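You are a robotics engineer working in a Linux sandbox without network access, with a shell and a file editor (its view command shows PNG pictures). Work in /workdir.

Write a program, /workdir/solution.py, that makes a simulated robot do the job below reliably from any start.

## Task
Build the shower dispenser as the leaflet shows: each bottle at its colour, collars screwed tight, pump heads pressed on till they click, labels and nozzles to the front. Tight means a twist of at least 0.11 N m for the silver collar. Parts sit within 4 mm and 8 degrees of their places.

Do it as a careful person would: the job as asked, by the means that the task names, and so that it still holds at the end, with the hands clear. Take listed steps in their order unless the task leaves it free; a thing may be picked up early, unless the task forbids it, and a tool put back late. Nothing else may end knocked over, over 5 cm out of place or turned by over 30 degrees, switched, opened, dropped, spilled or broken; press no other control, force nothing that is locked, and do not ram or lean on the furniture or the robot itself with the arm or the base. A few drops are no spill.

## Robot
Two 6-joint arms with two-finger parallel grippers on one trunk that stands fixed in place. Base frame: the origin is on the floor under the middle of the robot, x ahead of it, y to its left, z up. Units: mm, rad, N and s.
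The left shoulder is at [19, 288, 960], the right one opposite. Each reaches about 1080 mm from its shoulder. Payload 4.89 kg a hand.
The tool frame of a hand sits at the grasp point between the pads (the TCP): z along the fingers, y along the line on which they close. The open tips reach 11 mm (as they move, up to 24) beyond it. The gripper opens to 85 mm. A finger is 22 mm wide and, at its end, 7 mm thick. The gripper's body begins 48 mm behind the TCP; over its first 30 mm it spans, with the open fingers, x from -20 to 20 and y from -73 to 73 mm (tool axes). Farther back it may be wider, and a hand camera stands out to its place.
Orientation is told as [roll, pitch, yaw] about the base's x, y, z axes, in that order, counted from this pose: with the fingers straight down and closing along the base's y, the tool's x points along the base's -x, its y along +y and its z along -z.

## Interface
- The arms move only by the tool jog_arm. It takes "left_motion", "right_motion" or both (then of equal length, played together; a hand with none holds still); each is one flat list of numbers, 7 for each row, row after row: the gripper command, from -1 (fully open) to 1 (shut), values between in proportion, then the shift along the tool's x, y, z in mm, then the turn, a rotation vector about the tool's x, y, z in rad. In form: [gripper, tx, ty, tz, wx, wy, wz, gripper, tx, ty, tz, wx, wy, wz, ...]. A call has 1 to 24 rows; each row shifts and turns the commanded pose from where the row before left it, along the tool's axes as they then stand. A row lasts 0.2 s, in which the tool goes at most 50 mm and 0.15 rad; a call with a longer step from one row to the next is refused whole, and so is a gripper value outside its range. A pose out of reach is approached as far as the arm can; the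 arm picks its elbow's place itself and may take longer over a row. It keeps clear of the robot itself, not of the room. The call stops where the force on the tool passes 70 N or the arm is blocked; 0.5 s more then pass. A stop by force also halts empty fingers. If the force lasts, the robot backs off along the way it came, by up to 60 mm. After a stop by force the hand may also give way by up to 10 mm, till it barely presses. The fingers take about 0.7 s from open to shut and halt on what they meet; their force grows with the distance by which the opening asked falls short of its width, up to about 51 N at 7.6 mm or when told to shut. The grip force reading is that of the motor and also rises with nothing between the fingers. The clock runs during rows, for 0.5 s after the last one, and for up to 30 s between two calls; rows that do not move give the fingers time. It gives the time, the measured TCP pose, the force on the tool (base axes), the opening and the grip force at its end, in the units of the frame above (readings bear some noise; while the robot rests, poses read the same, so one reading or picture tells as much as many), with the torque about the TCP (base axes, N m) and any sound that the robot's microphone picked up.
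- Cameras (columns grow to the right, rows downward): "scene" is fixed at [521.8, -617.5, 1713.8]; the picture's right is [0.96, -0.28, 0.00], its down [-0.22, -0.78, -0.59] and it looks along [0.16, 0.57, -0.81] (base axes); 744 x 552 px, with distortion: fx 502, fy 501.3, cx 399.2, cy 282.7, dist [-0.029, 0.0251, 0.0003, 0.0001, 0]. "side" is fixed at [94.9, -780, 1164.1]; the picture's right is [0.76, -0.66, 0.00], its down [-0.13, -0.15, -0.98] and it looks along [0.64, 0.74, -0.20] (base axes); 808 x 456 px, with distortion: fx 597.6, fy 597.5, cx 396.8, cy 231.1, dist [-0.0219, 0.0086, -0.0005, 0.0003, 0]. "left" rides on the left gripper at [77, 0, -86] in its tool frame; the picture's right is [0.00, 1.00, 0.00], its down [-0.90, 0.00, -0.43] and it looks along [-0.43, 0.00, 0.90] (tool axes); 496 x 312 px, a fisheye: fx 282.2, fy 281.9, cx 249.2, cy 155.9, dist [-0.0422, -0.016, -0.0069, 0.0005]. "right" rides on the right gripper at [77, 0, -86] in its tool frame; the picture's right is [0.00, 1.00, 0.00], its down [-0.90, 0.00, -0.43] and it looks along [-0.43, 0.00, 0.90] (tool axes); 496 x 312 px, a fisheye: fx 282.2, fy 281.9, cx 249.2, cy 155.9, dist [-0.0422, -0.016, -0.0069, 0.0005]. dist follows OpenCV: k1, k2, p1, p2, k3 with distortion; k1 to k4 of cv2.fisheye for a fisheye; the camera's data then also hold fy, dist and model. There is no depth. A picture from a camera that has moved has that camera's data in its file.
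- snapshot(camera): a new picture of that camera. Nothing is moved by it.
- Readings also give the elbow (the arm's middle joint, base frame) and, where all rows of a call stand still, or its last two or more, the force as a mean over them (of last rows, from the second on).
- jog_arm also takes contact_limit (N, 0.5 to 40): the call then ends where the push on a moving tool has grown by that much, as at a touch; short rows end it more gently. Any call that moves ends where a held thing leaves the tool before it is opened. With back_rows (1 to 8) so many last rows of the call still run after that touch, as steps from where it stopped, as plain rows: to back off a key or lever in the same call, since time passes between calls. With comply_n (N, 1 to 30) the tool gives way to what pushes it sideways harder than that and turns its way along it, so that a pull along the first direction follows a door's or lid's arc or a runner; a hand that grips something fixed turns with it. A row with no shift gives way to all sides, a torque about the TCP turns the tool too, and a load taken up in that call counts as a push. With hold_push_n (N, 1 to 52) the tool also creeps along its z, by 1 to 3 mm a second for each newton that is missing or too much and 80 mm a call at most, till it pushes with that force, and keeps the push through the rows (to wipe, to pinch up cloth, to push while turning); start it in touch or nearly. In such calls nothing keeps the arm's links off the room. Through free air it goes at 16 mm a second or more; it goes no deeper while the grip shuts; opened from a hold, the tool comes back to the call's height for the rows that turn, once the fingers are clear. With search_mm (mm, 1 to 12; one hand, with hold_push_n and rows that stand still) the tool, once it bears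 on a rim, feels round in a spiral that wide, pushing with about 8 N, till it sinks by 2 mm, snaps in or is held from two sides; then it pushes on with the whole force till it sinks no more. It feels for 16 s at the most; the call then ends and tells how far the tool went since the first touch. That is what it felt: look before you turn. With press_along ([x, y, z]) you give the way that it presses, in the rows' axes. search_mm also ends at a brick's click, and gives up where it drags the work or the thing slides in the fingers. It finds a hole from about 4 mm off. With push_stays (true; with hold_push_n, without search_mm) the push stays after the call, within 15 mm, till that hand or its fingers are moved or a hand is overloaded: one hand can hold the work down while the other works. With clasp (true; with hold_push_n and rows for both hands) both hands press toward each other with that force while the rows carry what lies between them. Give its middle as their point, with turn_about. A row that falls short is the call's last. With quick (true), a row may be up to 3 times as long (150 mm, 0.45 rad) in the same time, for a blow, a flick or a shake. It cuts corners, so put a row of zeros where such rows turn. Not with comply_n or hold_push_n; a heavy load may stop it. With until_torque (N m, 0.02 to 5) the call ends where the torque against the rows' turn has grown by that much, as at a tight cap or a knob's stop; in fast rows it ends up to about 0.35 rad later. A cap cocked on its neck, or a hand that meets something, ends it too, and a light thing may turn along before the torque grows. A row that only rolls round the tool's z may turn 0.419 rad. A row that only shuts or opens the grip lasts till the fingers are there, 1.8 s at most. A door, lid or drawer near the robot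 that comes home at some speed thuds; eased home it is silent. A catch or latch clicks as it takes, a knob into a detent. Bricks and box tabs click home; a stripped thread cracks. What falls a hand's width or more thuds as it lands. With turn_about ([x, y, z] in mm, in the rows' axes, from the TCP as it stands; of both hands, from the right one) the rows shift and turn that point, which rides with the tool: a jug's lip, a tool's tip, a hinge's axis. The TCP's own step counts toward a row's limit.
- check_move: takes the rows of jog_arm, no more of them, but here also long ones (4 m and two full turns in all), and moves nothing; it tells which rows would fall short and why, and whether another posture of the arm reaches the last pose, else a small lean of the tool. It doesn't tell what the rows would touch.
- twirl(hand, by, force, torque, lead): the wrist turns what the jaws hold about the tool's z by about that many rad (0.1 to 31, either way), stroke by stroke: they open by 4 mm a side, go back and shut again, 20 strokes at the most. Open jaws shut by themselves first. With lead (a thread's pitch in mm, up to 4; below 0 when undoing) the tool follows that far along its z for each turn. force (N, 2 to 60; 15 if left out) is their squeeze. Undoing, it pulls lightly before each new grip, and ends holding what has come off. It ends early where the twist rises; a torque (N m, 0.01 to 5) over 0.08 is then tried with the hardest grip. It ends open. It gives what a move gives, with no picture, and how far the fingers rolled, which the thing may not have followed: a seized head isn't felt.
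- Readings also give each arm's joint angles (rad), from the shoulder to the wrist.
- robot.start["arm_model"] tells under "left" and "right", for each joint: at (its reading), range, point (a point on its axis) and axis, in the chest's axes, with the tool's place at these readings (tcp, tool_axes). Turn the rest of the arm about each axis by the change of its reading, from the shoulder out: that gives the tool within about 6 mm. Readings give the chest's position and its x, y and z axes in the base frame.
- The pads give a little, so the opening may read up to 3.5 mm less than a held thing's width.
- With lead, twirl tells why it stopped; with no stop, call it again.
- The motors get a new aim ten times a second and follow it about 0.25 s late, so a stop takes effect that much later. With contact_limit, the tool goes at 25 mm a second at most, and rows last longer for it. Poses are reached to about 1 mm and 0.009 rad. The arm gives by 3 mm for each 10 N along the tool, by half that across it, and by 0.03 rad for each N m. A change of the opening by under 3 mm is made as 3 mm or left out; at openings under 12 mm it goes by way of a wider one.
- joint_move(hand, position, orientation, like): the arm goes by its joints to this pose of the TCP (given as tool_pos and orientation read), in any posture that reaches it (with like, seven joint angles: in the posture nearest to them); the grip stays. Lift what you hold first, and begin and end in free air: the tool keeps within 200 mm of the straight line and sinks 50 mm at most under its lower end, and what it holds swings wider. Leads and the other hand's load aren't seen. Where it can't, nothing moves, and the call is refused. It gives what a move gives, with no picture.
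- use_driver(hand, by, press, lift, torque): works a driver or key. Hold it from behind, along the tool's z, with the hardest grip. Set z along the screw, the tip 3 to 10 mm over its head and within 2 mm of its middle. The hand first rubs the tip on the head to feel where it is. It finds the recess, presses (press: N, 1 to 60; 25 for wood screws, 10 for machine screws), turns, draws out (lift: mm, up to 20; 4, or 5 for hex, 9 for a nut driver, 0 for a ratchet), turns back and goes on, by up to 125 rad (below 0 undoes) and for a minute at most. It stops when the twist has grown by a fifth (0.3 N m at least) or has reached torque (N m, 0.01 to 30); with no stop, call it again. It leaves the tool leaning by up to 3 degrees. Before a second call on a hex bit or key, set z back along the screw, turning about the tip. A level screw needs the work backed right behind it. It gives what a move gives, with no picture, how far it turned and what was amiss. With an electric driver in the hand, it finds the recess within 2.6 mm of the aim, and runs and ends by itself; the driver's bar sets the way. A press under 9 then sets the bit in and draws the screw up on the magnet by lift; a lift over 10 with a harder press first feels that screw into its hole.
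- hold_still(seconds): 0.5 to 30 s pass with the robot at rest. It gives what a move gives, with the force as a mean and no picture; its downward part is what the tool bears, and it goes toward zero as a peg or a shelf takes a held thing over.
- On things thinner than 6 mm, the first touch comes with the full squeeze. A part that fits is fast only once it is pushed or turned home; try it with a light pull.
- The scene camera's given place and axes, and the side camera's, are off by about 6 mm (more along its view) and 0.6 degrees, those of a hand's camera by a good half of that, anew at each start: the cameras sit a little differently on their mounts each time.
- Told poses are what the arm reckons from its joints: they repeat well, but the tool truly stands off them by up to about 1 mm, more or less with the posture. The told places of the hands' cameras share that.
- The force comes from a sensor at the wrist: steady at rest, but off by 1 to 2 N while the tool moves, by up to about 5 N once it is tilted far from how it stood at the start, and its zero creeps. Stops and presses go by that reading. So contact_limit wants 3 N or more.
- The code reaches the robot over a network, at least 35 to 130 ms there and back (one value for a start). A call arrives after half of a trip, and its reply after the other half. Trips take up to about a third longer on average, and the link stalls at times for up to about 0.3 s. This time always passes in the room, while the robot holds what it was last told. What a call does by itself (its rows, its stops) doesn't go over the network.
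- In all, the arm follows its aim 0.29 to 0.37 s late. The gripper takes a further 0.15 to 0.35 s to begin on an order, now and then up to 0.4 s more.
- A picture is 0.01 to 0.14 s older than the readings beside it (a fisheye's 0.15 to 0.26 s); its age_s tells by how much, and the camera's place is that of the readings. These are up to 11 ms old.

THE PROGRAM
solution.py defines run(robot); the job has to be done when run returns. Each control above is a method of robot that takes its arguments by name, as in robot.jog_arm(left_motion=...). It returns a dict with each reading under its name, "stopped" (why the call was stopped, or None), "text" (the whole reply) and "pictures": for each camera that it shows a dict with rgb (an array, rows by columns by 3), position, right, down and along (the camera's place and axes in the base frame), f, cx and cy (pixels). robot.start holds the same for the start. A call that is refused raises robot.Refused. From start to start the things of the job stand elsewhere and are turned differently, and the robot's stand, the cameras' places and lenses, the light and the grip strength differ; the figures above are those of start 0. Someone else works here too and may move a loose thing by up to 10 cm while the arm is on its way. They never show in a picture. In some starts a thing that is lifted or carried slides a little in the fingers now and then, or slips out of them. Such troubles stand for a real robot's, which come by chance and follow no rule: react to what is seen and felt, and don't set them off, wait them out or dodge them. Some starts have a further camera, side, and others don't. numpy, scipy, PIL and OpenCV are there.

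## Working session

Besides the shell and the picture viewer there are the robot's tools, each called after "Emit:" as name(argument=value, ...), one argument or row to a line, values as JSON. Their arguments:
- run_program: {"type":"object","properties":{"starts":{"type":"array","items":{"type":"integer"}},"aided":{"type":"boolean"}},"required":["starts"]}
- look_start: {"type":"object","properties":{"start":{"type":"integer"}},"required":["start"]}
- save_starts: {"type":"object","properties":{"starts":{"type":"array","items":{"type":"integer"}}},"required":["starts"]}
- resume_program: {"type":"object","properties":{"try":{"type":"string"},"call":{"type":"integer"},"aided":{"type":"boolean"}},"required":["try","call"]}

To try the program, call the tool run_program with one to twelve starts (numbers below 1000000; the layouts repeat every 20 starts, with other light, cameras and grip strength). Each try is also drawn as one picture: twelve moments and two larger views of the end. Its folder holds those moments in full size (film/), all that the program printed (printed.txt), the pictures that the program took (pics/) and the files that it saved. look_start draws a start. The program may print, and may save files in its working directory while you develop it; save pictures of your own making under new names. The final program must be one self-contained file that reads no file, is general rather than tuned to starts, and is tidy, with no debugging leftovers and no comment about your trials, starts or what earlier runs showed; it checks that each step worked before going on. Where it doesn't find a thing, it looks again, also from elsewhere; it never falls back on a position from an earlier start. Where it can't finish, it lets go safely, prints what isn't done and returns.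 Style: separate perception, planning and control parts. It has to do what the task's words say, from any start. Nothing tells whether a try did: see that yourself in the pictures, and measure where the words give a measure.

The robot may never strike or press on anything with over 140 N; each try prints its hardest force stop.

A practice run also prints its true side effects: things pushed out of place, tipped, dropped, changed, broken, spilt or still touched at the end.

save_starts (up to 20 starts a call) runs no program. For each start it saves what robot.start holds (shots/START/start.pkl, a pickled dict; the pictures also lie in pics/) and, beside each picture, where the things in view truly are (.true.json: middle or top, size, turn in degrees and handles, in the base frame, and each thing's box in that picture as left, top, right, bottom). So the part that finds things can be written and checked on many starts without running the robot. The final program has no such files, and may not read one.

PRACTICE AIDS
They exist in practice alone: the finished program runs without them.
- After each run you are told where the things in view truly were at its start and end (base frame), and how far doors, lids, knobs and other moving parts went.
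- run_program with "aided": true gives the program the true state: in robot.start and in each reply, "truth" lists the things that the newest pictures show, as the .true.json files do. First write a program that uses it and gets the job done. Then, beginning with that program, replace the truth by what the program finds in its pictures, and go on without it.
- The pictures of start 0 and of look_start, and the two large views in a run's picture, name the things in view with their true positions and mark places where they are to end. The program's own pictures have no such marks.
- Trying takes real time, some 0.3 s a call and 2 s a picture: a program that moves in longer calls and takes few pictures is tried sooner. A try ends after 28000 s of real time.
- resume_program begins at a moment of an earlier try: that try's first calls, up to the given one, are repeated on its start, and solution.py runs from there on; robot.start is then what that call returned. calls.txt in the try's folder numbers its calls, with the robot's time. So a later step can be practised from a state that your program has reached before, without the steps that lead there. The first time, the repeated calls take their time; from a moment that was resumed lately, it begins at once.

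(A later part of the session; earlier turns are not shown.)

```bash
cd /workdir && cat src/5*.py
```

```text
# ======================================================================================
# The job, in the leaflet's order
# ======================================================================================

# How a part goes in. landing: where it first rests, in the caddy's frame. below: the parts at which
# it is aimed. peek: the shift from which those can be seen past it. slack: how much higher it may
# come to rest. finish: what is done with it from there on.
Fitting = namedtuple("Fitting", "kind landing below peek slack finish")


class Job(Handling):
    """Builds the dispenser: one arm sets in the bottles and the plate, the other the rest."""
    ATTEMPTS, ROOM = 12, 70.0
    SEATED, TIGHT = 0.11, 0.185  # N m: at which a collar is felt to seat, and to which it is tightened
    GRIP_PRESS, TIP_PRESS = 21.0, 54.0  # N: the most with which a head is pressed in the grip, and by the finger tips
    LEVEL_PRESS = 21.0  # N: with which a head that has clicked is set level

    def __init__(self, robot):
        super().__init__(Scene())
        self.arms = [Arm(robot, side) for side in ("left", "right")]
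        self.bottle_arm = self.pump_arm = self.bottle_board = self.pump_board = None
        self.work_place = self.taken_from = None
        self.survey_views, self.colours, self.stacks = [], [], {pocket: [] for pocket in range(3)}

    def steps(self):
        return [("surveying the counter", self.survey), ("setting out the caddy", self.set_out_caddy),
                ("the bottles", self.fit_bottles), ("the lock plate", self.fit_plate), ("the pumps", self.fit_pumps),
                ("the collars", self.fit_collars), ("the pump heads", self.fit_heads)]

    def other(self, arm):
        return self.arms[arm is self.arms[0]]

    @staticmethod
    def park(arm):
        arm.travel(tool_pose((480, arm.reach.base[1], 1150)), min(arm.pose[2, 3] + 160, 1060))

    def finish(self):
        """Sets down what is still held and takes both hands away."""
        for arm in self.arms:
            if arm.held:
                self.set_down(arm, self.taken_from)
            self.park(arm)

    # ---- Survey ----

    def survey(self):
        """Finds the boards, calibrates the hand cameras and shares the work out between the arms."""
        scene = self.scene
        views = {arm: self.survey_side(arm) for arm in self.arms}
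        between = np.mean([board.pose[:3, 3] for board in scene.boards], axis=0)
        scene.counter = between[2]
        scene.counter = np.mean([self.calibrate_camera(arm, views[arm], between) for arm in self.arms])
        for arm, board in zip(self.arms, scene.boards):
            board.put(at_height(board.pose, scene.counter))
            board.put(scene.refit(views[arm], board, reach=9.0).pose)
        bottles = [sum(len(scene.sight_upright(views[arm], kind, board.pose[:3, 3], 1)) for kind in BOTTLES.values())
                   for arm, board in zip(self.arms, scene.boards)]
        order = 1 if bottles[0] >= bottles[1] else -1
        (self.bottle_arm, self.pump_arm), (self.bottle_board, self.pump_board) = self.arms[::order], scene.boards[::order]
        self.bottle_board.kind, self.pump_board.kind = BOTTLE_BOARD, PUMP_BOARD
        scene.parts += [Part(PUMP, upright(x, HOLDER_ROW, PUMP_IN_HOLDER), self.pump_board) for x in BOARD_COLUMNS]
        scene.caddy = Part(CADDY, upright(*between[:2], scene.counter))
        self.survey_views = sum(views.values(), [])

    def survey_side(self, arm):
        views, side = [], arm.reach.outward
        for x, y in ((560, 330), (560, 170), (680, 300), (440, 300), (560, 520)):
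            arm.travel(arm.reach.pulled_in(tool_pose((x, side * y, 1130))), 1100)
            views.append(arm.look())
            board = None if len(views) < 2 else find_board(views, (650, side * 330), (220, 260), range(760, 940, 25))
            if board is not None:
                self.scene.boards.append(Part(BOARD, board))
                self.park(arm)
                return views
        raise Trouble(f"no board was found on the {arm.side}")

    def calibrate_camera(self, arm, views, between):
        """Adds pictures of the bare counter from several sides to views; gives the counter's height."""
        for offset in ((-20, 0, 0), (-60, 0, 0)):
            spot = arm.reach.pulled_in(tool_pose(between + offset + 215 * EZ))[:3, 3]
            views += self.look_from(arm, [viewpoint(spot, between[2] + height, yaw, back, pitch) for height, yaw, back, pitch
                                          in ((212, 0, 0, 0), (190, 1.5, 0, 0), (190, 0, 90, 0.6), (190, -1.5, 0, 0))])
            counter = calibrate(views, spot, between[2])
            if counter is not None:
                self.park(arm)
                return counter
        raise Trouble(f"the {arm.side} camera could not be calibrated")

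    # ---- The caddy ----

    def set_out_caddy(self):
        """Stands the caddy between the boards with its tags toward the robot, and reads them."""
        scene, caddy, views = self.scene, self.scene.caddy, self.survey_views
        work_place = self.work_place = plan_work_place(scene, self.bottle_arm.reach, self.pump_arm.reach)
        guesses = rough_places(views, CADDY.marks, upright(0, 0, scene.counter), np.pi, caddy.pose[:3, 3], (160, 200), 3)
        fit = max((fit_marks(views, CADDY.marks, guess, reach=6.0) for guess in guesses), key=lambda fit: fit.support)
        arm = max(self.arms, key=lambda arm: arm.reach.spare(tool_pose(fit.pose[:3, 3])))
        scene.parts.append(caddy)
        if fit.support > CADDY.proof.anywhere:
            caddy.put(fit.pose)
        else:
            views = self.find_again(arm, caddy)
        for _ in range(self.ATTEMPTS):
            self.colours = self.face_tags(views)
            handy = apart(caddy.pose, work_place) < 15 and abs(wrap(heading(caddy.pose) - heading(work_place))) < 0.12
            if handy and self.colours:
                self.park(arm)
                return
            try:
                arm = self.move_caddy(arm, work_place)
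                views = self.look_from(arm, [viewpoint(work_place[:3, 3], scene.counter + 170, 0, 60, 0.3)])
                if not self.confirm(views[0], caddy):
                    raise Lost("the caddy is not where it was put")
            except Upset as upset:
                print(f"Looking again: {upset}.")
                views = self.find_again(arm, caddy)
        raise Trouble("the caddy could not be set out with its tags in view")

    def face_tags(self, views):
        """Makes the caddy's front the side with the tags, or else the side that is turned away."""
        caddy = self.scene.caddy
        for side in sorted((caddy.pose @ upright(0, 0, 0, turn) for turn in (0, np.pi)), key=lambda pose: -pose[0, 1]):
            caddy.put(side)
            colours = read_tags(views, side)
            if colours:
                return colours
        return None

    def move_caddy(self, arm, goal):
        """Carries the caddy low to the goal, where there is room to turn it; gives the arm that did."""
        caddy = self.scene.caddy
        grasp = GraspPlanner(self.scene, arm.reach, caddy, goal).plan()
        if grasp is None:
            self.park(arm)
            arm = self.other(arm)
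            grasp = self.plan_grasp(arm, caddy, goal)
        self.taken_from = caddy.pose
        self.take(arm, caddy, grasp)
        tool = self.holding_at(arm, goal)
        height = tool[2, 3] + 35
        arm.travel(at_height(shifted(arm.pose, (tool - arm.pose)[:3, 3]), height), height, step=25.0)
        arm.move(at_height(tool, height))
        arm.approach(tool, beyond=8.0)
        self.let_go(arm)
        caddy.put(at_height(levelled(caddy.pose), self.scene.counter))
        return arm

    def slide_caddy(self, goal):
        """Slides the caddy to a goal with all that is in it; a bottle in it serves as the handle."""
        caddy = self.scene.caddy
        bottles = [stack[0] for stack in self.stacks.values() if stack and stack[-1].kind is not HEAD]
        handle = min(bottles, key=lambda bottle: apart(bottle.pose, caddy.pose), default=caddy)
        width, height = handle.kind.width, POCKET_FLOOR + SHOULDER - 11 if bottles else CADDY.hold
        along = place(inverse(caddy.pose), handle.pose[:3, 3])[0]
        arm, grip = max(product(self.arms, [tool_pose((along, 0, height + tip_reach(width)), turn) for turn in (0, np.pi)]),
                        key=lambda option: min(option[0].reach.ease(pose @ option[1]) for pose in (caddy.pose, goal)))
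        self.park(self.other(arm))
        arm.set_opening(width + 18)
        self.go(arm, backed(caddy.pose @ grip, 80))
        if self.confirm(arm.look(), caddy) and not arm.approach(caddy.pose @ grip):
            arm.set_opening(0)
            arm.drag(goal @ grip)
            caddy.put(at_height(levelled(arm.pose @ inverse(grip)), self.scene.counter))
            arm.set_opening(width + 18)
        arm.back_off(80)
        self.find_again(arm, caddy)
        self.park(arm)

    def make_room(self):
        """Slides the caddy back from a part that has fallen against its front; False if it already stands back."""
        caddy, stood_back = self.scene.caddy, self.work_place @ frame(self.ROOM * EY)
        if apart(caddy.pose, stood_back) < 20:
            return False
        print("Sliding the caddy back to make room.")
        self.slide_caddy(stood_back)
        return True

    def out_of_reach(self, arm, fitting):
        """Tells whether the caddy has strayed so far that the arm can't bring a part in over its landing."""
        caddy = self.scene.caddy.pose
        over = caddy @ tool_pose((fitting.landing[0, 3], 0, 150 + max(fitting.kind.hold, 35)))
        return apart(caddy, self.work_place) > 15 and arm.reach.spare(over) < 4

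    # ---- Building a part in ----

    @staticmethod
    def seat(pocket, height):
        """A pose in the caddy's frame."""
        return upright((pocket - 1) * PITCH, 0, POCKET_FLOOR + height)

    def plan_grasp(self, arm, part, goal):
        grasp = GraspPlanner(self.scene, arm.reach, part, goal).plan()
        if grasp is None:
            raise Trouble(f"the {part.kind.name} or its place can't be got at")
        return grasp

    def effort(self, arm, part, landing):
        caddy = self.scene.caddy.pose
        grasp = GraspPlanner(self.scene, arm.reach, part, caddy @ landing).direct()
        return (100 if grasp is None else grasp.cost) + 0.05 * apart(part.pose, caddy)

    def choose(self, arm, fitting):
        """The loose part of the kind that is the handiest; it is looked for if none is known."""
        board = self.bottle_board if arm is self.bottle_arm else self.pump_board
        if not (self.scene.loose(fitting.kind) or self.find(arm, fitting.kind, board.pose[:3, 3])
                or self.make_room() and self.find(arm, fitting.kind, self.work_place[:3, 3])):
            raise Trouble(f"no {fitting.kind.name} was found")
        return min(self.scene.loose(fitting.kind), key=lambda part: self.effort(arm, part, fitting.landing))

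    def build_in(self, arm, fitting):
        """Brings a loose part to its landing and finishes it there; starts anew after an upset."""
        part = None
        for _ in range(self.ATTEMPTS):
            part = part or self.choose(arm, fitting)
            try:
                if part.carrier is self.scene.caddy or self.bring(arm, part, fitting):
                    fitting.finish(arm, part, fitting)
                    return part
                part = self.look_afresh(arm, part)
            except Upset as upset:
                print(f"Starting anew: {upset}.")
                part = self.recover(arm, part, fitting, isinstance(upset, Lost))
        raise Trouble(f"a {fitting.kind.name} could not be built in")

    def prepare(self, arm, part, fitting):
        """Plans a part's grasp, with the caddy slid into reach; None if the caddy had to be slid away from the part."""
        caddy, points = self.scene.caddy, skin(part.kind, part.pose)
        far = self.out_of_reach(arm, fitting)
        in_the_way = far and part.pose[2, 3] < caddy.pose[2, 3] + NECK_TOP and gap_to(CADDY.solids, self.work_place, points).min() < 10
        if far and not in_the_way:
            print("Sliding the caddy into reach.")
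            self.slide_caddy(self.work_place)
        planner = GraspPlanner(self.scene, arm.reach, part, None if in_the_way else caddy.pose @ fitting.landing)
        grasp, (along, ahead, up) = planner.plan(), place(inverse(caddy.pose), part.middle)
        cramped = grasp is None or planner.clearance(grasp.pose @ grasp.grip, grasp.opening) < 0 or self.scene.missed(part) > 1
        if cramped and abs(along) < 130 and -110 < ahead < -30 and up < SHOULDER and self.make_room():
            return None
        if grasp is None:
            raise Trouble(f"the {part.kind.name} or its place can't be got at")
        return grasp

    def bring(self, arm, part, fitting):
        """Takes a part to its landing and keeps hold of it; False if it has only been moved or freed for that."""
        caddy, grasp, self.taken_from = self.scene.caddy, self.prepare(arm, part, fitting), part.pose
        if grasp is None:
            return False
        self.take(arm, part, grasp)
        if grasp.stopover is not None:
            print(f"Setting the {part.kind.name} down to take it anew.")
            self.set_down(arm, grasp.stopover)
            return False
        for attempt in range(3):
            if self.lower_into(arm, self.aim(arm, fitting, attempt > 0), fitting.slack):
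                return True
            print(f"The {part.kind.name} did not go home.")
            arm.move(at_height(arm.pose, self.carrying_height(arm, arm.pose)), step=20.0)
            self.find_again(arm, caddy)
        raise Upset(f"the {part.kind.name} would not go home")

    def aim(self, arm, fitting, doubted):
        """Brings the held part near its landing and looks; gives where the landing lies on the parts below."""
        caddy, landing = self.scene.caddy, fitting.landing
        for looks_left in (2, 1, 0):
            over = self.holding_at(arm, caddy.pose @ landing)
            over = at_height(over, self.carrying_height(arm, over))
            self.go(arm, shifted(over, caddy.pose[:3, :3] @ fitting.peek))
            view = arm.look()
            if self.confirm(view, caddy) and self.refine(view, fitting.below) or not looks_left:
                break
            self.find_again(arm, caddy)
        if self.out_of_reach(arm, fitting):
            raise Upset("the caddy has been moved out of reach")
        self.check_grip(arm, view, doubted)
        centre = np.mean([part.local[:3, 3] for part in fitting.below] or [landing[:3, 3]], axis=0)
        return caddy.pose @ shifted(landing, (centre - landing[:3, 3]) * (1, 1, 0))

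    def refine(self, view, parts):
        """Corrects the places of built-in parts by their tops; tells whether those in view were there."""
        fits = [self.scene.refit([view], part, part.kind.top, freedoms([1.5 * EX, 1.5 * EY]), reach=2.5) for part in parts]
        for part, fit in zip(parts, fits):
            if fit.support > 0.5:
                part.put(fit.pose, self.scene.caddy)
        return max((fit.support for fit in fits if fit.edges), default=1) > 0.5

    def leave(self, arm, part, seat):
        """Lets go of a part that is now one with the caddy."""
        if arm.held:
            self.let_go(arm)
        part.local, part.carrier, part.marks = seat, self.scene.caddy, part.kind.marks

    def inspect(self, arm, part):
        """Looks, from more sides if need be, whether a part is at its place in the caddy; gives the views if so."""
        scene, views = self.scene, []
        side = heading(scene.caddy.pose) if part.kind is HEAD else 0.0
        for turn in (0.0, 0.8, -0.8):
            views += self.look_from(arm, [viewpoint(part.pose[:3, 3], scene.counter + 200, side + turn, 0)])
            if not self.confirm(views[-1], scene.caddy) or turn < 0:
                views = self.find_again(arm, scene.caddy) + views[-1:]
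            pose = scene.sight_seated(views, part)
            if pose is not None:
                part.put(pose, scene.caddy)
                return views
        return None

    def verify(self, arm, part):
        """Makes sure that a part has stayed at its place in the caddy; gives the views that show it."""
        views = self.inspect(arm, part)
        if not views:
            part.put(part.pose)
            raise Lost(f"the {part.kind.name} is not at its seat")
        return views

    # ---- Recovering ----

    def recover(self, arm, part, fitting, lost):
        """Frees the hand and gives the part as it now lies; None if it is not to be found."""
        scene = self.scene
        if arm.held:
            self.set_down(arm, self.taken_from)
            if part.kind is not PUMP or tilt(self.taken_from) > 0.02:
                return self.look_afresh(arm, part)
            part.put(self.taken_from, self.pump_board)
        elif lost and not (self.on_board(arm, part) if part.carrier else self.has_landed(arm, part, fitting.landing)):
            scene.parts.remove(part)
            return self.find(arm, part.kind, part.middle)
        return part

    def look_afresh(self, arm, part):
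        self.scene.parts.remove(part)
        return self.examine(arm, part.kind, part.middle) or self.find(arm, part.kind, part.middle)

    def on_board(self, arm, part):
        """Finds a part's board again; tells whether the part is worth another try at its place there."""
        before = part.pose
        self.find_again(arm, part.carrier)
        return apart(before, part.pose) > 5 or not part.marks and self.scene.missed(part) < 2

    def has_landed(self, arm, part, landing):
        """Tells whether a part that was lost near its landing has dropped on to it."""
        lost_at = part.pose
        if apart(lost_at, self.scene.caddy.pose @ landing) < 45:
            self.leave(arm, part, landing)
            if self.inspect(arm, part):
                if part.kind is COLLAR:
                    part.put(part.pose)
                    part.marks = COLLAR.top
                return True
        part.put(lost_at)
        return False

    # ---- Bottles and plate ----

    def fit_bottles(self):
        arm, scene, centre = self.bottle_arm, self.scene, self.bottle_board.pose[:3, 3]
        views = self.look_round(arm, place(self.bottle_board.pose, 20 * EY))
        scene.parts = [part for part in scene.parts if part.kind not in BOTTLES.values()]
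        bottles = [part for kind in BOTTLES.values() for part in scene.sight_upright(views, kind, centre, 1)]
        scene.sight_upright(views, PLATE, centre, 1)
        for bottle in bottles:
            self.find_label(arm, bottle, views)
        waiting = {pocket: Fitting(BOTTLES[colour], self.seat(pocket, 0), [], (0, 0, 0), 24, self.finish_bottle)
                   for pocket, colour in enumerate(self.colours)}
        while waiting:
            pocket = min(waiting, key=lambda pocket: min(
                [self.effort(arm, part, self.seat(pocket, 0)) for part in scene.loose(waiting[pocket].kind)], default=0))
            self.stacks[pocket].append(self.build_in(arm, waiting.pop(pocket)))

    def finish_bottle(self, arm, bottle, fitting):
        self.leave(arm, bottle, fitting.landing)
        views, front = self.verify(arm, bottle), bottle.pose
        self.find_label(arm, bottle, views)
        if abs(wrap(heading(bottle.pose) - heading(front))) > 0.1:
            bottle.put(bottle.pose)
            raise Upset(f"the label of the {bottle.kind.name} is not at the front")
        bottle.put(front, self.scene.caddy)

    def fit_plate(self):
        bottles = [stack[0] for stack in self.stacks.values()]
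        self.build_in(self.bottle_arm, Fitting(PLATE, self.seat(1, SHOULDER), bottles, (0, -70, 10), 6, self.finish_plate))
        self.park(self.bottle_arm)

    def finish_plate(self, arm, plate, fitting):
        self.leave(arm, plate, fitting.landing)
        self.verify(arm, plate)
        plate.local = fitting.landing

    # ---- Pumps, collars and heads ----

    def top_each_bottle(self, kind, height, peek, slack, finish):
        """Builds a part in on each bottle, the farthest first, which leaves the hand most room."""
        for pocket in sorted(self.stacks, key=lambda pocket: -apart(self.stacks[pocket][0].pose, self.pump_board.pose)):
            stack = self.stacks[pocket]
            stack.append(self.build_in(self.pump_arm, Fitting(kind, self.seat(pocket, height), stack[-1:], peek, slack, finish)))

    def fit_pumps(self):
        centre = self.pump_board.pose[:3, 3]
        views = self.look_round(self.pump_arm, centre)
        self.confirm(views[0], self.pump_board)
        for kind in (COLLAR, HEAD):
            self.scene.sight_upright(views, kind, centre, 3)
        self.top_each_bottle(PUMP, NECK_TOP - PUMP_FLANGE, (0, 0, 0), 10, self.finish_pump)

    def finish_pump(self, arm, pump, fitting):
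        self.leave(arm, pump, centred_on(fitting.landing, fitting.below[0].local))
        self.verify(arm, pump)

    def fit_collars(self):
        self.top_each_bottle(COLLAR, COLLAR_SEAT + COLLAR_TRAVEL, (0, 15, 18), 5, self.finish_collar)

    def finish_collar(self, arm, collar, fitting):
        pump = fitting.below[0]
        self.screw_tight(arm, pump.pose)
        self.leave(arm, collar, centred_on(shifted(fitting.landing, -COLLAR_TRAVEL * EZ), pump.local))

    def screw_tight(self, arm, axis):
        """Screws the held collar down stroke by stroke, slowly near its seat, and tightens it."""
        turned, unloaded = 0.0, arm.moment[2]
        while turned < THREAD_ANGLE + 9:
            free_run = THREAD_ANGLE - 0.6 - turned
            fast = free_run > 0.1
            if arm.roll_left < (0.5 if fast else 1.7) or apart(arm.pose, axis) > 2.2:
                unloaded = self.regrip(arm, axis)
            before = arm.roll_left
            seated = arm.roll(min(before, free_run if fast else 1.2), 0.3 if fast else 0.06, THREAD_LEAD,
                              until_torque=self.SEATED)
            tight = seated and self.tighten(arm, unloaded)
            turned += before - arm.roll_left
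            if tight and turned < THREAD_ANGLE - 4:
                raise Trouble("a collar jammed before it was down")
            if tight:
                return
        raise Trouble("a collar did not get tight")

    def tighten(self, arm, unloaded):
        """Turns on in small steps; tells whether the twist then grew to tight."""
        twists = [0.0]
        while arm.roll_left > 0 and len(twists) < 24:
            arm.roll(0.025)
            twists.append(arm.moment[2] - unloaded)
            if np.mean(twists[-2:]) > self.TIGHT or twists[-1] > 1.3 * self.TIGHT:
                return True
        return False

    @staticmethod
    def regrip(arm, axis):
        """Opens the fingers a little, winds the wrist back over the axis and takes hold again; gives the unloaded twist."""
        part, arm.held = arm.held, None
        arm.set_opening(part.kind.width + 10)
        unloaded = arm.moment[2]
        arm.roll(arm.roll_left - 2 * arm.ROLL_RANGE)
        if apart(arm.pose, axis) > 1.2:
            arm.move(centred_on(arm.pose, axis))
        unloaded = (unloaded + arm.moment[2]) / 2
        arm.set_opening(0)
        arm.held = part
        return unloaded

    def fit_heads(self):
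        self.top_each_bottle(HEAD, HEAD_SEAT + HEAD_TRAVEL, (0, 15, 18), 1.6, self.finish_head)

    def finish_head(self, arm, head, fitting):
        """Presses a head on: in the grip as far as that holds, then with the finger tips, which also sets it level."""
        arm.clicked = False
        if arm.held:
            arm.press(HEAD_TRAVEL + 2, self.GRIP_PRESS)
        self.leave(arm, head, centred_on(shifted(fitting.landing, -HEAD_TRAVEL * EZ), fitting.below[0].local))
        if not (self.press_from_above(arm, head) or self.verify(arm, head) and self.press_from_above(arm, head)):
            raise Trouble("a pump head did not click home")
        self.true_up(arm, head)

    def press_from_above(self, arm, head):
        """Presses on a head's top with the shut fingers; tells whether it clicked or is right down."""
        home = head.pose @ tool_pose((0, 0, HEAD_HEIGHT + tip_reach(0)), np.pi / 2)
        self.go(arm, backed(home, HEAD_TRAVEL + 14))
        arm.set_opening(0)
        touched = arm.approach(home, beyond=3.0)
        if touched and arm.pose[2, 3] < home[2, 3] + HEAD_TRAVEL + 2:
            arm.press(HEAD_TRAVEL + 2, self.TIP_PRESS, self.LEVEL_PRESS)
        above = arm.pose[2, 3] - home[2, 3]
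        arm.move(backed(home, HEAD_TRAVEL + 14), step=20.0)
        if above > HEAD_TRAVEL + 2 and not arm.clicked:
            head.put(shifted(head.pose, above * EZ))
            raise Upset("the pump head sits on the edge of the stem")
        return arm.clicked or touched and abs(above) < 1.8

    def true_up(self, arm, head):
        """Looks where a seated head's nozzle points, and turns it to the front if it is off."""
        for _ in range(4):
            if not self.inspect(arm, head):
                raise Trouble("a pump head can't be made out on its pump")
            if abs(heading(head.local)) < 0.07:
                return
            print("Turning a nozzle to the front.")
            grips = [head.pose @ tool_pose((0, 0, HEAD.hold + tip_reach(HEAD.width)), side * np.pi / 2) for side in (1, -1)]
            tool = min(grips, key=lambda tool: abs(arm.reach.roll(tool) - heading(head.local) / 2))
            arm.set_opening(HEAD.width + 14)
            self.go(arm, backed(tool, 35))
            arm.approach(tool)
            arm.set_opening(0)
            arm.roll(heading(head.local), 0.1, until_torque=0.25)
            arm.set_opening(HEAD.width + 14)
            arm.back_off(45)
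            head.local = upright(*head.local[:3, 3])
            self.press_from_above(arm, head)
        raise Trouble("a nozzle could not be turned to the front")


def run(robot):
    job = Job(robot)
    steps = job.steps()
    try:
        while steps:
            steps[0][1]()
            steps.pop(0)
        print("The dispenser is built.")
    except (Trouble, robot.Refused) as trouble:
        print(f"Stopped: {trouble}. Not done: {', '.join(name for name, _ in steps)}.")
    try:
        job.finish()
    except (Trouble, robot.Refused) as trouble:
        print(f"The hands could not be taken clear: {trouble}.")
```

```bash
cd /workdir && cat src/4*.py
```

```text
# ======================================================================================
# Control: one arm
# ======================================================================================

class Upset(Trouble):
    """A step has to be begun anew."""


class Lost(Upset):
    """The part in work is not where it was believed to be."""


class Arm:
    """Moves one arm and keeps its latest readings."""
    ROWS_PER_CALL, ROLL_RANGE = 24, 2.8

    def __init__(self, robot, side):
        self.robot, self.side = robot, side
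        self.command, self.held, self.held_width, self.clicked = -1.0, None, 0.0, False
        self._read(robot.start)
        self.reach = Reach(robot.start, side)
        self.camera = Camera(robot.start["pictures"][side], self.pose)

    def _read(self, reply):
        roll_pitch_yaw = Rotation.from_euler("xyz", reply[self.side + "_orientation"])
        self.pose = frame(reply[self.side + "_tool_pos"], roll_pitch_yaw.as_rotvec()) @ FINGERS_DOWN
        self.opening = reply[self.side + "_grip_width"]
        self.force, self.moment = (np.array(reply[self.side + name]) for name in ("_wrist_force", "_moment"))
        self.stopped = reply["stopped"]
        self.clicked |= any(sound in str(reply.get("heard")) for sound in ("snap", "click"))

    def play(self, steps, **options):
        """Runs steps of a shift and a turn in the tool's axes; tells whether they were stopped."""
        for first in range(0, len(steps), self.ROWS_PER_CALL):
            rows = [float(value) for step in steps[first:first + self.ROWS_PER_CALL] for value in (self.command, *step)]
            self._read(self.robot.jog_arm(**{self.side + "_motion": rows}, **options))
            self._check_hold()
            if self.stopped:
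                return True
        return False

    def _check_hold(self):
        if self.held and (self.opening < self.held_width - 7 or "left the tool" in str(self.stopped)):
            part, self.held = self.held, None
            part.put(part.pose)
            raise Lost(f"the {part.kind.name} slipped out of the fingers")

    def _steps(self, poses):
        return [np.r_[(inverse(a) @ b)[:3, 3], turn_between(a, b)] for a, b in zip([self.pose] + poses, poses)]

    def move(self, *goals, step=40.0):
        """Goes through free air in straight lines, with a pause at each goal."""
        poses = []
        for start, goal in zip((self.pose,) + goals, goals):
            poses += straight_way(start, goal, self.reach, step) + [goal] * 2
        if self.play(self._steps(poses + poses[-1:])):
            raise Trouble(f"the {self.side} arm was stopped on its way: {self.stopped}")

    def travel(self, goal, height, step=40.0):
        """Goes to goal, crossing at the given height at least."""
        corners = [at_height(pose, height) for pose in (self.pose, goal) if pose[2, 3] < height - 1]
        self.move(*corners, goal, step=step)

    def approach(self, goal, beyond=0.0):
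        """Goes slowly to goal and on downward by beyond; tells whether it met something."""
        way = goal[:3, 3] - self.pose[:3, 3]
        near, end = shifted(goal, -unit(way) * min(np.linalg.norm(way), 9)), shifted(goal, -beyond * EZ)
        poses = straight_way(self.pose, near, self.reach, 5.0) + straight_way(near, end, self.reach, 3.0)
        return self.play(self._steps(poses + [end] * 2), contact_limit=6.0)

    def back_off(self, distance):
        self.move(backed(self.pose, distance), step=25.0)

    def press(self, travel, force, after_click=0.0):
        """Presses ahead ever harder, up to the travel or the force, which a click lowers; then eases off."""
        start, unloaded, asked, gone, push = self.pose, self.force, 0.0, 0.0, 0.0
        while push < (after_click if self.clicked else force) and gone < travel and asked - gone < 42:
            if self.play([(0, 0, 2.5, 0, 0, 0)]):
                return
            asked, gone, push = asked + 2.5, (inverse(start) @ self.pose)[2, 3], (unloaded - self.force) @ start[:3, 2]
        self.play([(0, 0, gone - asked, 0, 0, 0), np.zeros(6)])

    def drag(self, goal):
        """Pulls what the fingers grip slowly over the counter, as far toward goal as it goes with ease."""
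        self.play(self._steps(straight_way(self.pose, goal, self.reach, 5.0, 0.04) + [goal] * 2), contact_limit=20.0)

    @property
    def roll_left(self):
        """How far the hand can still turn clockwise."""
        return self.reach.roll(self.pose) + self.ROLL_RANGE

    def roll(self, angle, rate=0.4, lead=0.0, **options):
        """Turns the hand clockwise, as seen from behind, going forward by lead for each turn."""
        count = int(abs(angle) / rate) + 1
        step = np.array([0, 0, lead / (2 * np.pi), 0, 0, 1]) * angle / count
        return self.play([step] * count + [np.zeros(6)] * 2, **options)

    def set_opening(self, opening):
        command = float(np.clip(1 - 2 * opening / FULLY_OPEN, -1, 1))
        if command != self.command:
            self.command = command
            self.play([np.zeros(6)])

    def release(self):
        """Lets go of the held part, which then counts as lying where it is."""
        part, self.held = self.held, None
        part.put(part.pose)
        self.set_opening(self.opening + 14)

    def look(self):
        picture = self.robot.snapshot(camera=self.side)["pictures"][self.side]
        held = self.held and (self.held.kind.solids, self.held.pose)
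        return View(self.camera, picture["rgb"], self.pose, self.opening, held)


# ======================================================================================
# Control: finding, taking and placing parts
# ======================================================================================

class Handling:
    """What either hand does with any part."""
    FREE_HEIGHT, LOOK_HEIGHT = 190.0, 230.0  # of the TCP over the counter
    PROBES = ((0, 0), (1.6, 0), (-1.6, 0), (0, 1.6), (0, -1.6), (3.2, 0), (-3.2, 0))  # across and along the closing line

    def __init__(self, scene):
        self.scene = scene

    def go(self, arm, goal):
        """Travels over all that stands on the counter, or with a load over all that is in its way."""
        if arm.held:
            height = self.carrying_height(arm, goal)
            goal = at_height(goal, max(goal[2, 3], height))
        else:
            height = self.scene.counter + self.FREE_HEIGHT
        arm.travel(arm.reach.pulled_in(goal), height)

    def carrying_height(self, arm, goal):
        load = np.vstack([skin(arm.held.kind, arm.held.local), [(-12, 0, 24), (12, 0, 24)]])
        points = np.vstack([load @ tool[:3, :3].T for tool in (arm.pose, goal)])
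        radius = np.linalg.norm(points[:, :2], axis=1).max() + 15 + 100 * (max(lean(arm.pose), lean(goal)) > 0.2)
        margin = 22 if arm.held.kind in BOTTLES.values() else 8  # the heavy bottles may slide down in the fingers
        return self.scene.passing_height(arm.pose[:3, 3], goal[:3, 3], radius) + margin - points[:, 2].min()

    # ---- Looking ----

    def look_from(self, arm, poses):
        views = []
        for pose in poses:
            self.go(arm, pose)
            views.append(arm.look())
        return views

    def look_round(self, arm, point, yaws=(0.0, 0.9, -0.9), height=LOOK_HEIGHT):
        """Pictures of a place from several sides."""
        if not arm.held:
            arm.set_opening(FULLY_OPEN)
        return self.look_from(arm, [viewpoint(point, self.scene.counter + height, yaw, height / 6) for yaw in yaws])

    def find(self, arm, kind, near):
        """Looks for one more loose part of a kind: near a point, then round there and all over the work."""
        scene = self.scene
        ring = [near + offset for offset in ((-70, 0, 0), (0, 170, 0), (0, -170, 0))]
        for centre in [near] + ring + [part.pose[:3, 3] for part in scene.boards + [scene.caddy]]:
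            if arm.reach.spare(viewpoint(centre, scene.counter + self.LOOK_HEIGHT, 0)) > -100:
                for candidate in scene.sight_stray(self.look_round(arm, centre), kind, centre, (130, 170), 2):
                    part = self.examine(arm, kind, candidate.middle)
                    if part:
                        return part
        return None

    def examine(self, arm, kind, point):
        """Looks closely for a part of a kind at a point; adds it to the scene if it is there."""
        scene = self.scene
        top = max(scene.passing_height(point, point, 100), scene.counter + (110 if kind.width > 35 else 60))
        views = self.look_round(arm, point, (1.2, 0.0, -1.2), top + 45 - scene.counter)
        for part in scene.sight_stray(views, kind, point, (20, 20), 1):
            scene.add(part)
            if kind in BOTTLES.values() and tilt(part.pose) < 0.02:
                self.find_label(arm, part, views)
            return part
        return None

    def find_label(self, arm, bottle, views):
        """Turns the bottle's frame so that its label is its front, looking from more sides as needed."""
        for yaw in (1.9, -1.9, 1.3, -1.3, None):
            faced = face_label(views, bottle.kind, bottle.pose, self.scene.blockers(bottle.pose, bottle))
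            if faced is not None:
                bottle.put(faced, bottle.carrier)
                return
            if yaw is not None:
                views = views + self.look_round(arm, bottle.pose[:3, 3], [yaw])

    def confirm(self, view, part):
        """Corrects the pose of a part that is still about where it was; tells whether it is."""
        fit = self.scene.track(view, part)
        if fit.support > part.kind.proof.in_place:
            part.put(fit.pose, part.carrier)
        return fit.support > part.kind.proof.in_place

    def find_again(self, arm, part):
        """Finds the caddy or a board, with all that is on it, after it may have been moved."""
        before, fits = part.pose, []
        for offset in ((0, 0, 0), (-80, 0, 0), (0, 90, 0), (0, -90, 0)):
            centre = before[:3, 3] + offset
            views = self.look_round(arm, centre)
            for pose in rough_places(views, part.marks, upright(0, 0, self.scene.counter), np.pi, centre, (130, 130), 3):
                part.put(pose @ upright(0, 0, 0, np.pi * (abs(wrap(heading(pose) - heading(before))) > np.pi / 2)))
                fits.append((self.scene.refit(views, part, reach=6.0), views))
            best, views = max(fits, key=lambda entry: entry[0].support)
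            if best.support > part.kind.proof.anywhere:
                break
        if best.support < part.kind.proof.in_place - 0.1:
            part.put(before)
            raise Trouble(f"the {part.kind.name} was not found again")
        part.put(best.pose)
        return views

    # ---- Taking and placing ----

    def take(self, arm, part, grasp):
        """Takes a part as planned, after a close look at it."""
        part.put(grasp.pose, part.carrier)
        arm.set_opening(grasp.opening)
        self.go(arm, GraspPlanner.hover(part, part.pose @ grasp.grip))
        if not self.confirm(arm.look(), part.sign):
            raise Lost(f"the {part.kind.name} is not where it was")
        hover = GraspPlanner.hover(part, part.pose @ grasp.grip)
        arm.move(backed(hover, -15))
        if self.close_in(arm, part, grasp):
            arm.set_opening(0)
            if -4.5 < arm.opening - grasp.width < 2:
                slip = (inverse(arm.pose) @ part.pose @ grasp.grip)[:3, 3] * (1, 0, 1)
                part.local, part.carrier = frame(slip) @ grasp.held, arm
                arm.held, arm.held_width = part, arm.opening
                return
            arm.set_opening(grasp.opening)
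        self.scene.misses.append(part.pose @ grasp.grip)
        arm.move(hover)
        raise Lost(f"the {part.kind.name} could not be taken")

    def close_in(self, arm, part, grasp):
        """Brings the open fingers round a part and centres them on it; tells whether it lies between them."""
        sign = part.sign
        for _ in range(2):
            tool = part.pose @ grasp.grip
            if arm.approach(tool) and arm.pose[2, 3] > tool[2, 3] + 2:
                return False
            fit = self.scene.track(arm.look(), sign)
            off = apart(fit.pose, sign.pose)
            if fit.edges < 30 or off < 1.6 or fit.support < sign.kind.proof.anywhere:
                return fit.edges < 30 or off < 4.5 and fit.support > sign.kind.proof.in_place - 0.12
            sign.put(fit.pose, sign.carrier)
        return off < 4.5

    def check_grip(self, arm, view, doubted):
        """Corrects the held part's pose where the picture shows that it has slid."""
        part, (across, closing, along) = arm.held, arm.pose[:3, :3].T
        pinch = place(inverse(part.pose), place(arm.pose, 16 * EZ))
        free = freedoms([2 * across] + [3 * along] * (part.kind not in (COLLAR, HEAD)),
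                        [0.08 * closing] + [0.4 * along] * (part.kind is HEAD), pinch)
        marks = {COLLAR.name: COLLAR.top, PUMP.name: PUMP.strays[0].marks}.get(part.kind.name, part.kind.marks)
        fit = fit_marks([view.unladen()], marks, part.pose, free, reach=6.0)
        slid = apart(fit.pose, part.pose)
        if doubted and fit.support > 0.5 and slid > 1.5 or fit.support > 0.65 and slid > 3 and part.kind is not PUMP:
            part.put(fit.pose, arm)
        elif fit.support > 0.6 and part.kind is HEAD:
            part.put(part.pose @ upright(0, 0, 0, wrap(heading(fit.pose) - heading(part.pose))), arm)

    @staticmethod
    def holding_at(arm, pose):
        """The tool pose that brings the held part to a pose."""
        return pose @ inverse(arm.held.local)

    def lower_into(self, arm, pose, slack):
        """Lowers the held part till it rests, probing round where it catches; tells whether it came to the pose."""
        aimed, height = self.holding_at(arm, pose), arm.pose[2, 3]
        for offset in self.PROBES:
            tool = shifted(aimed, place(upright(0, 0, 0, heading(aimed)), (*offset, 0)))
            arm.move(*[at_height(arm.pose, height)] * any(offset), at_height(tool, height))
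            touched = arm.approach(tool, beyond=8.0)
            above, height = arm.pose[2, 3] - tool[2, 3], arm.pose[2, 3] + 3
            if not touched or not slack < above < slack + 24:
                return touched and above <= slack
        return False

    @staticmethod
    def let_go(arm):
        """Releases the held part and draws the fingers back till they are clear of it."""
        part = arm.held
        arm.release()
        arm.back_off(35 - place(inverse(arm.pose), skin(part.kind, part.pose))[:, 2].min())

    def set_down(self, arm, pose):
        """Sets the held part down on a free place."""
        tool = self.holding_at(arm, pose)
        self.go(arm, shifted(tool, 20 * EZ))
        if arm.pose[2, 3] > tool[2, 3] + 40 and arm.held.kind is not PUMP:
            arm.move(shifted(tool, 30 * EZ), step=25.0)
        arm.approach(tool, beyond=8.0)
        arm.back_off(1.5)
        self.let_go(arm)
```

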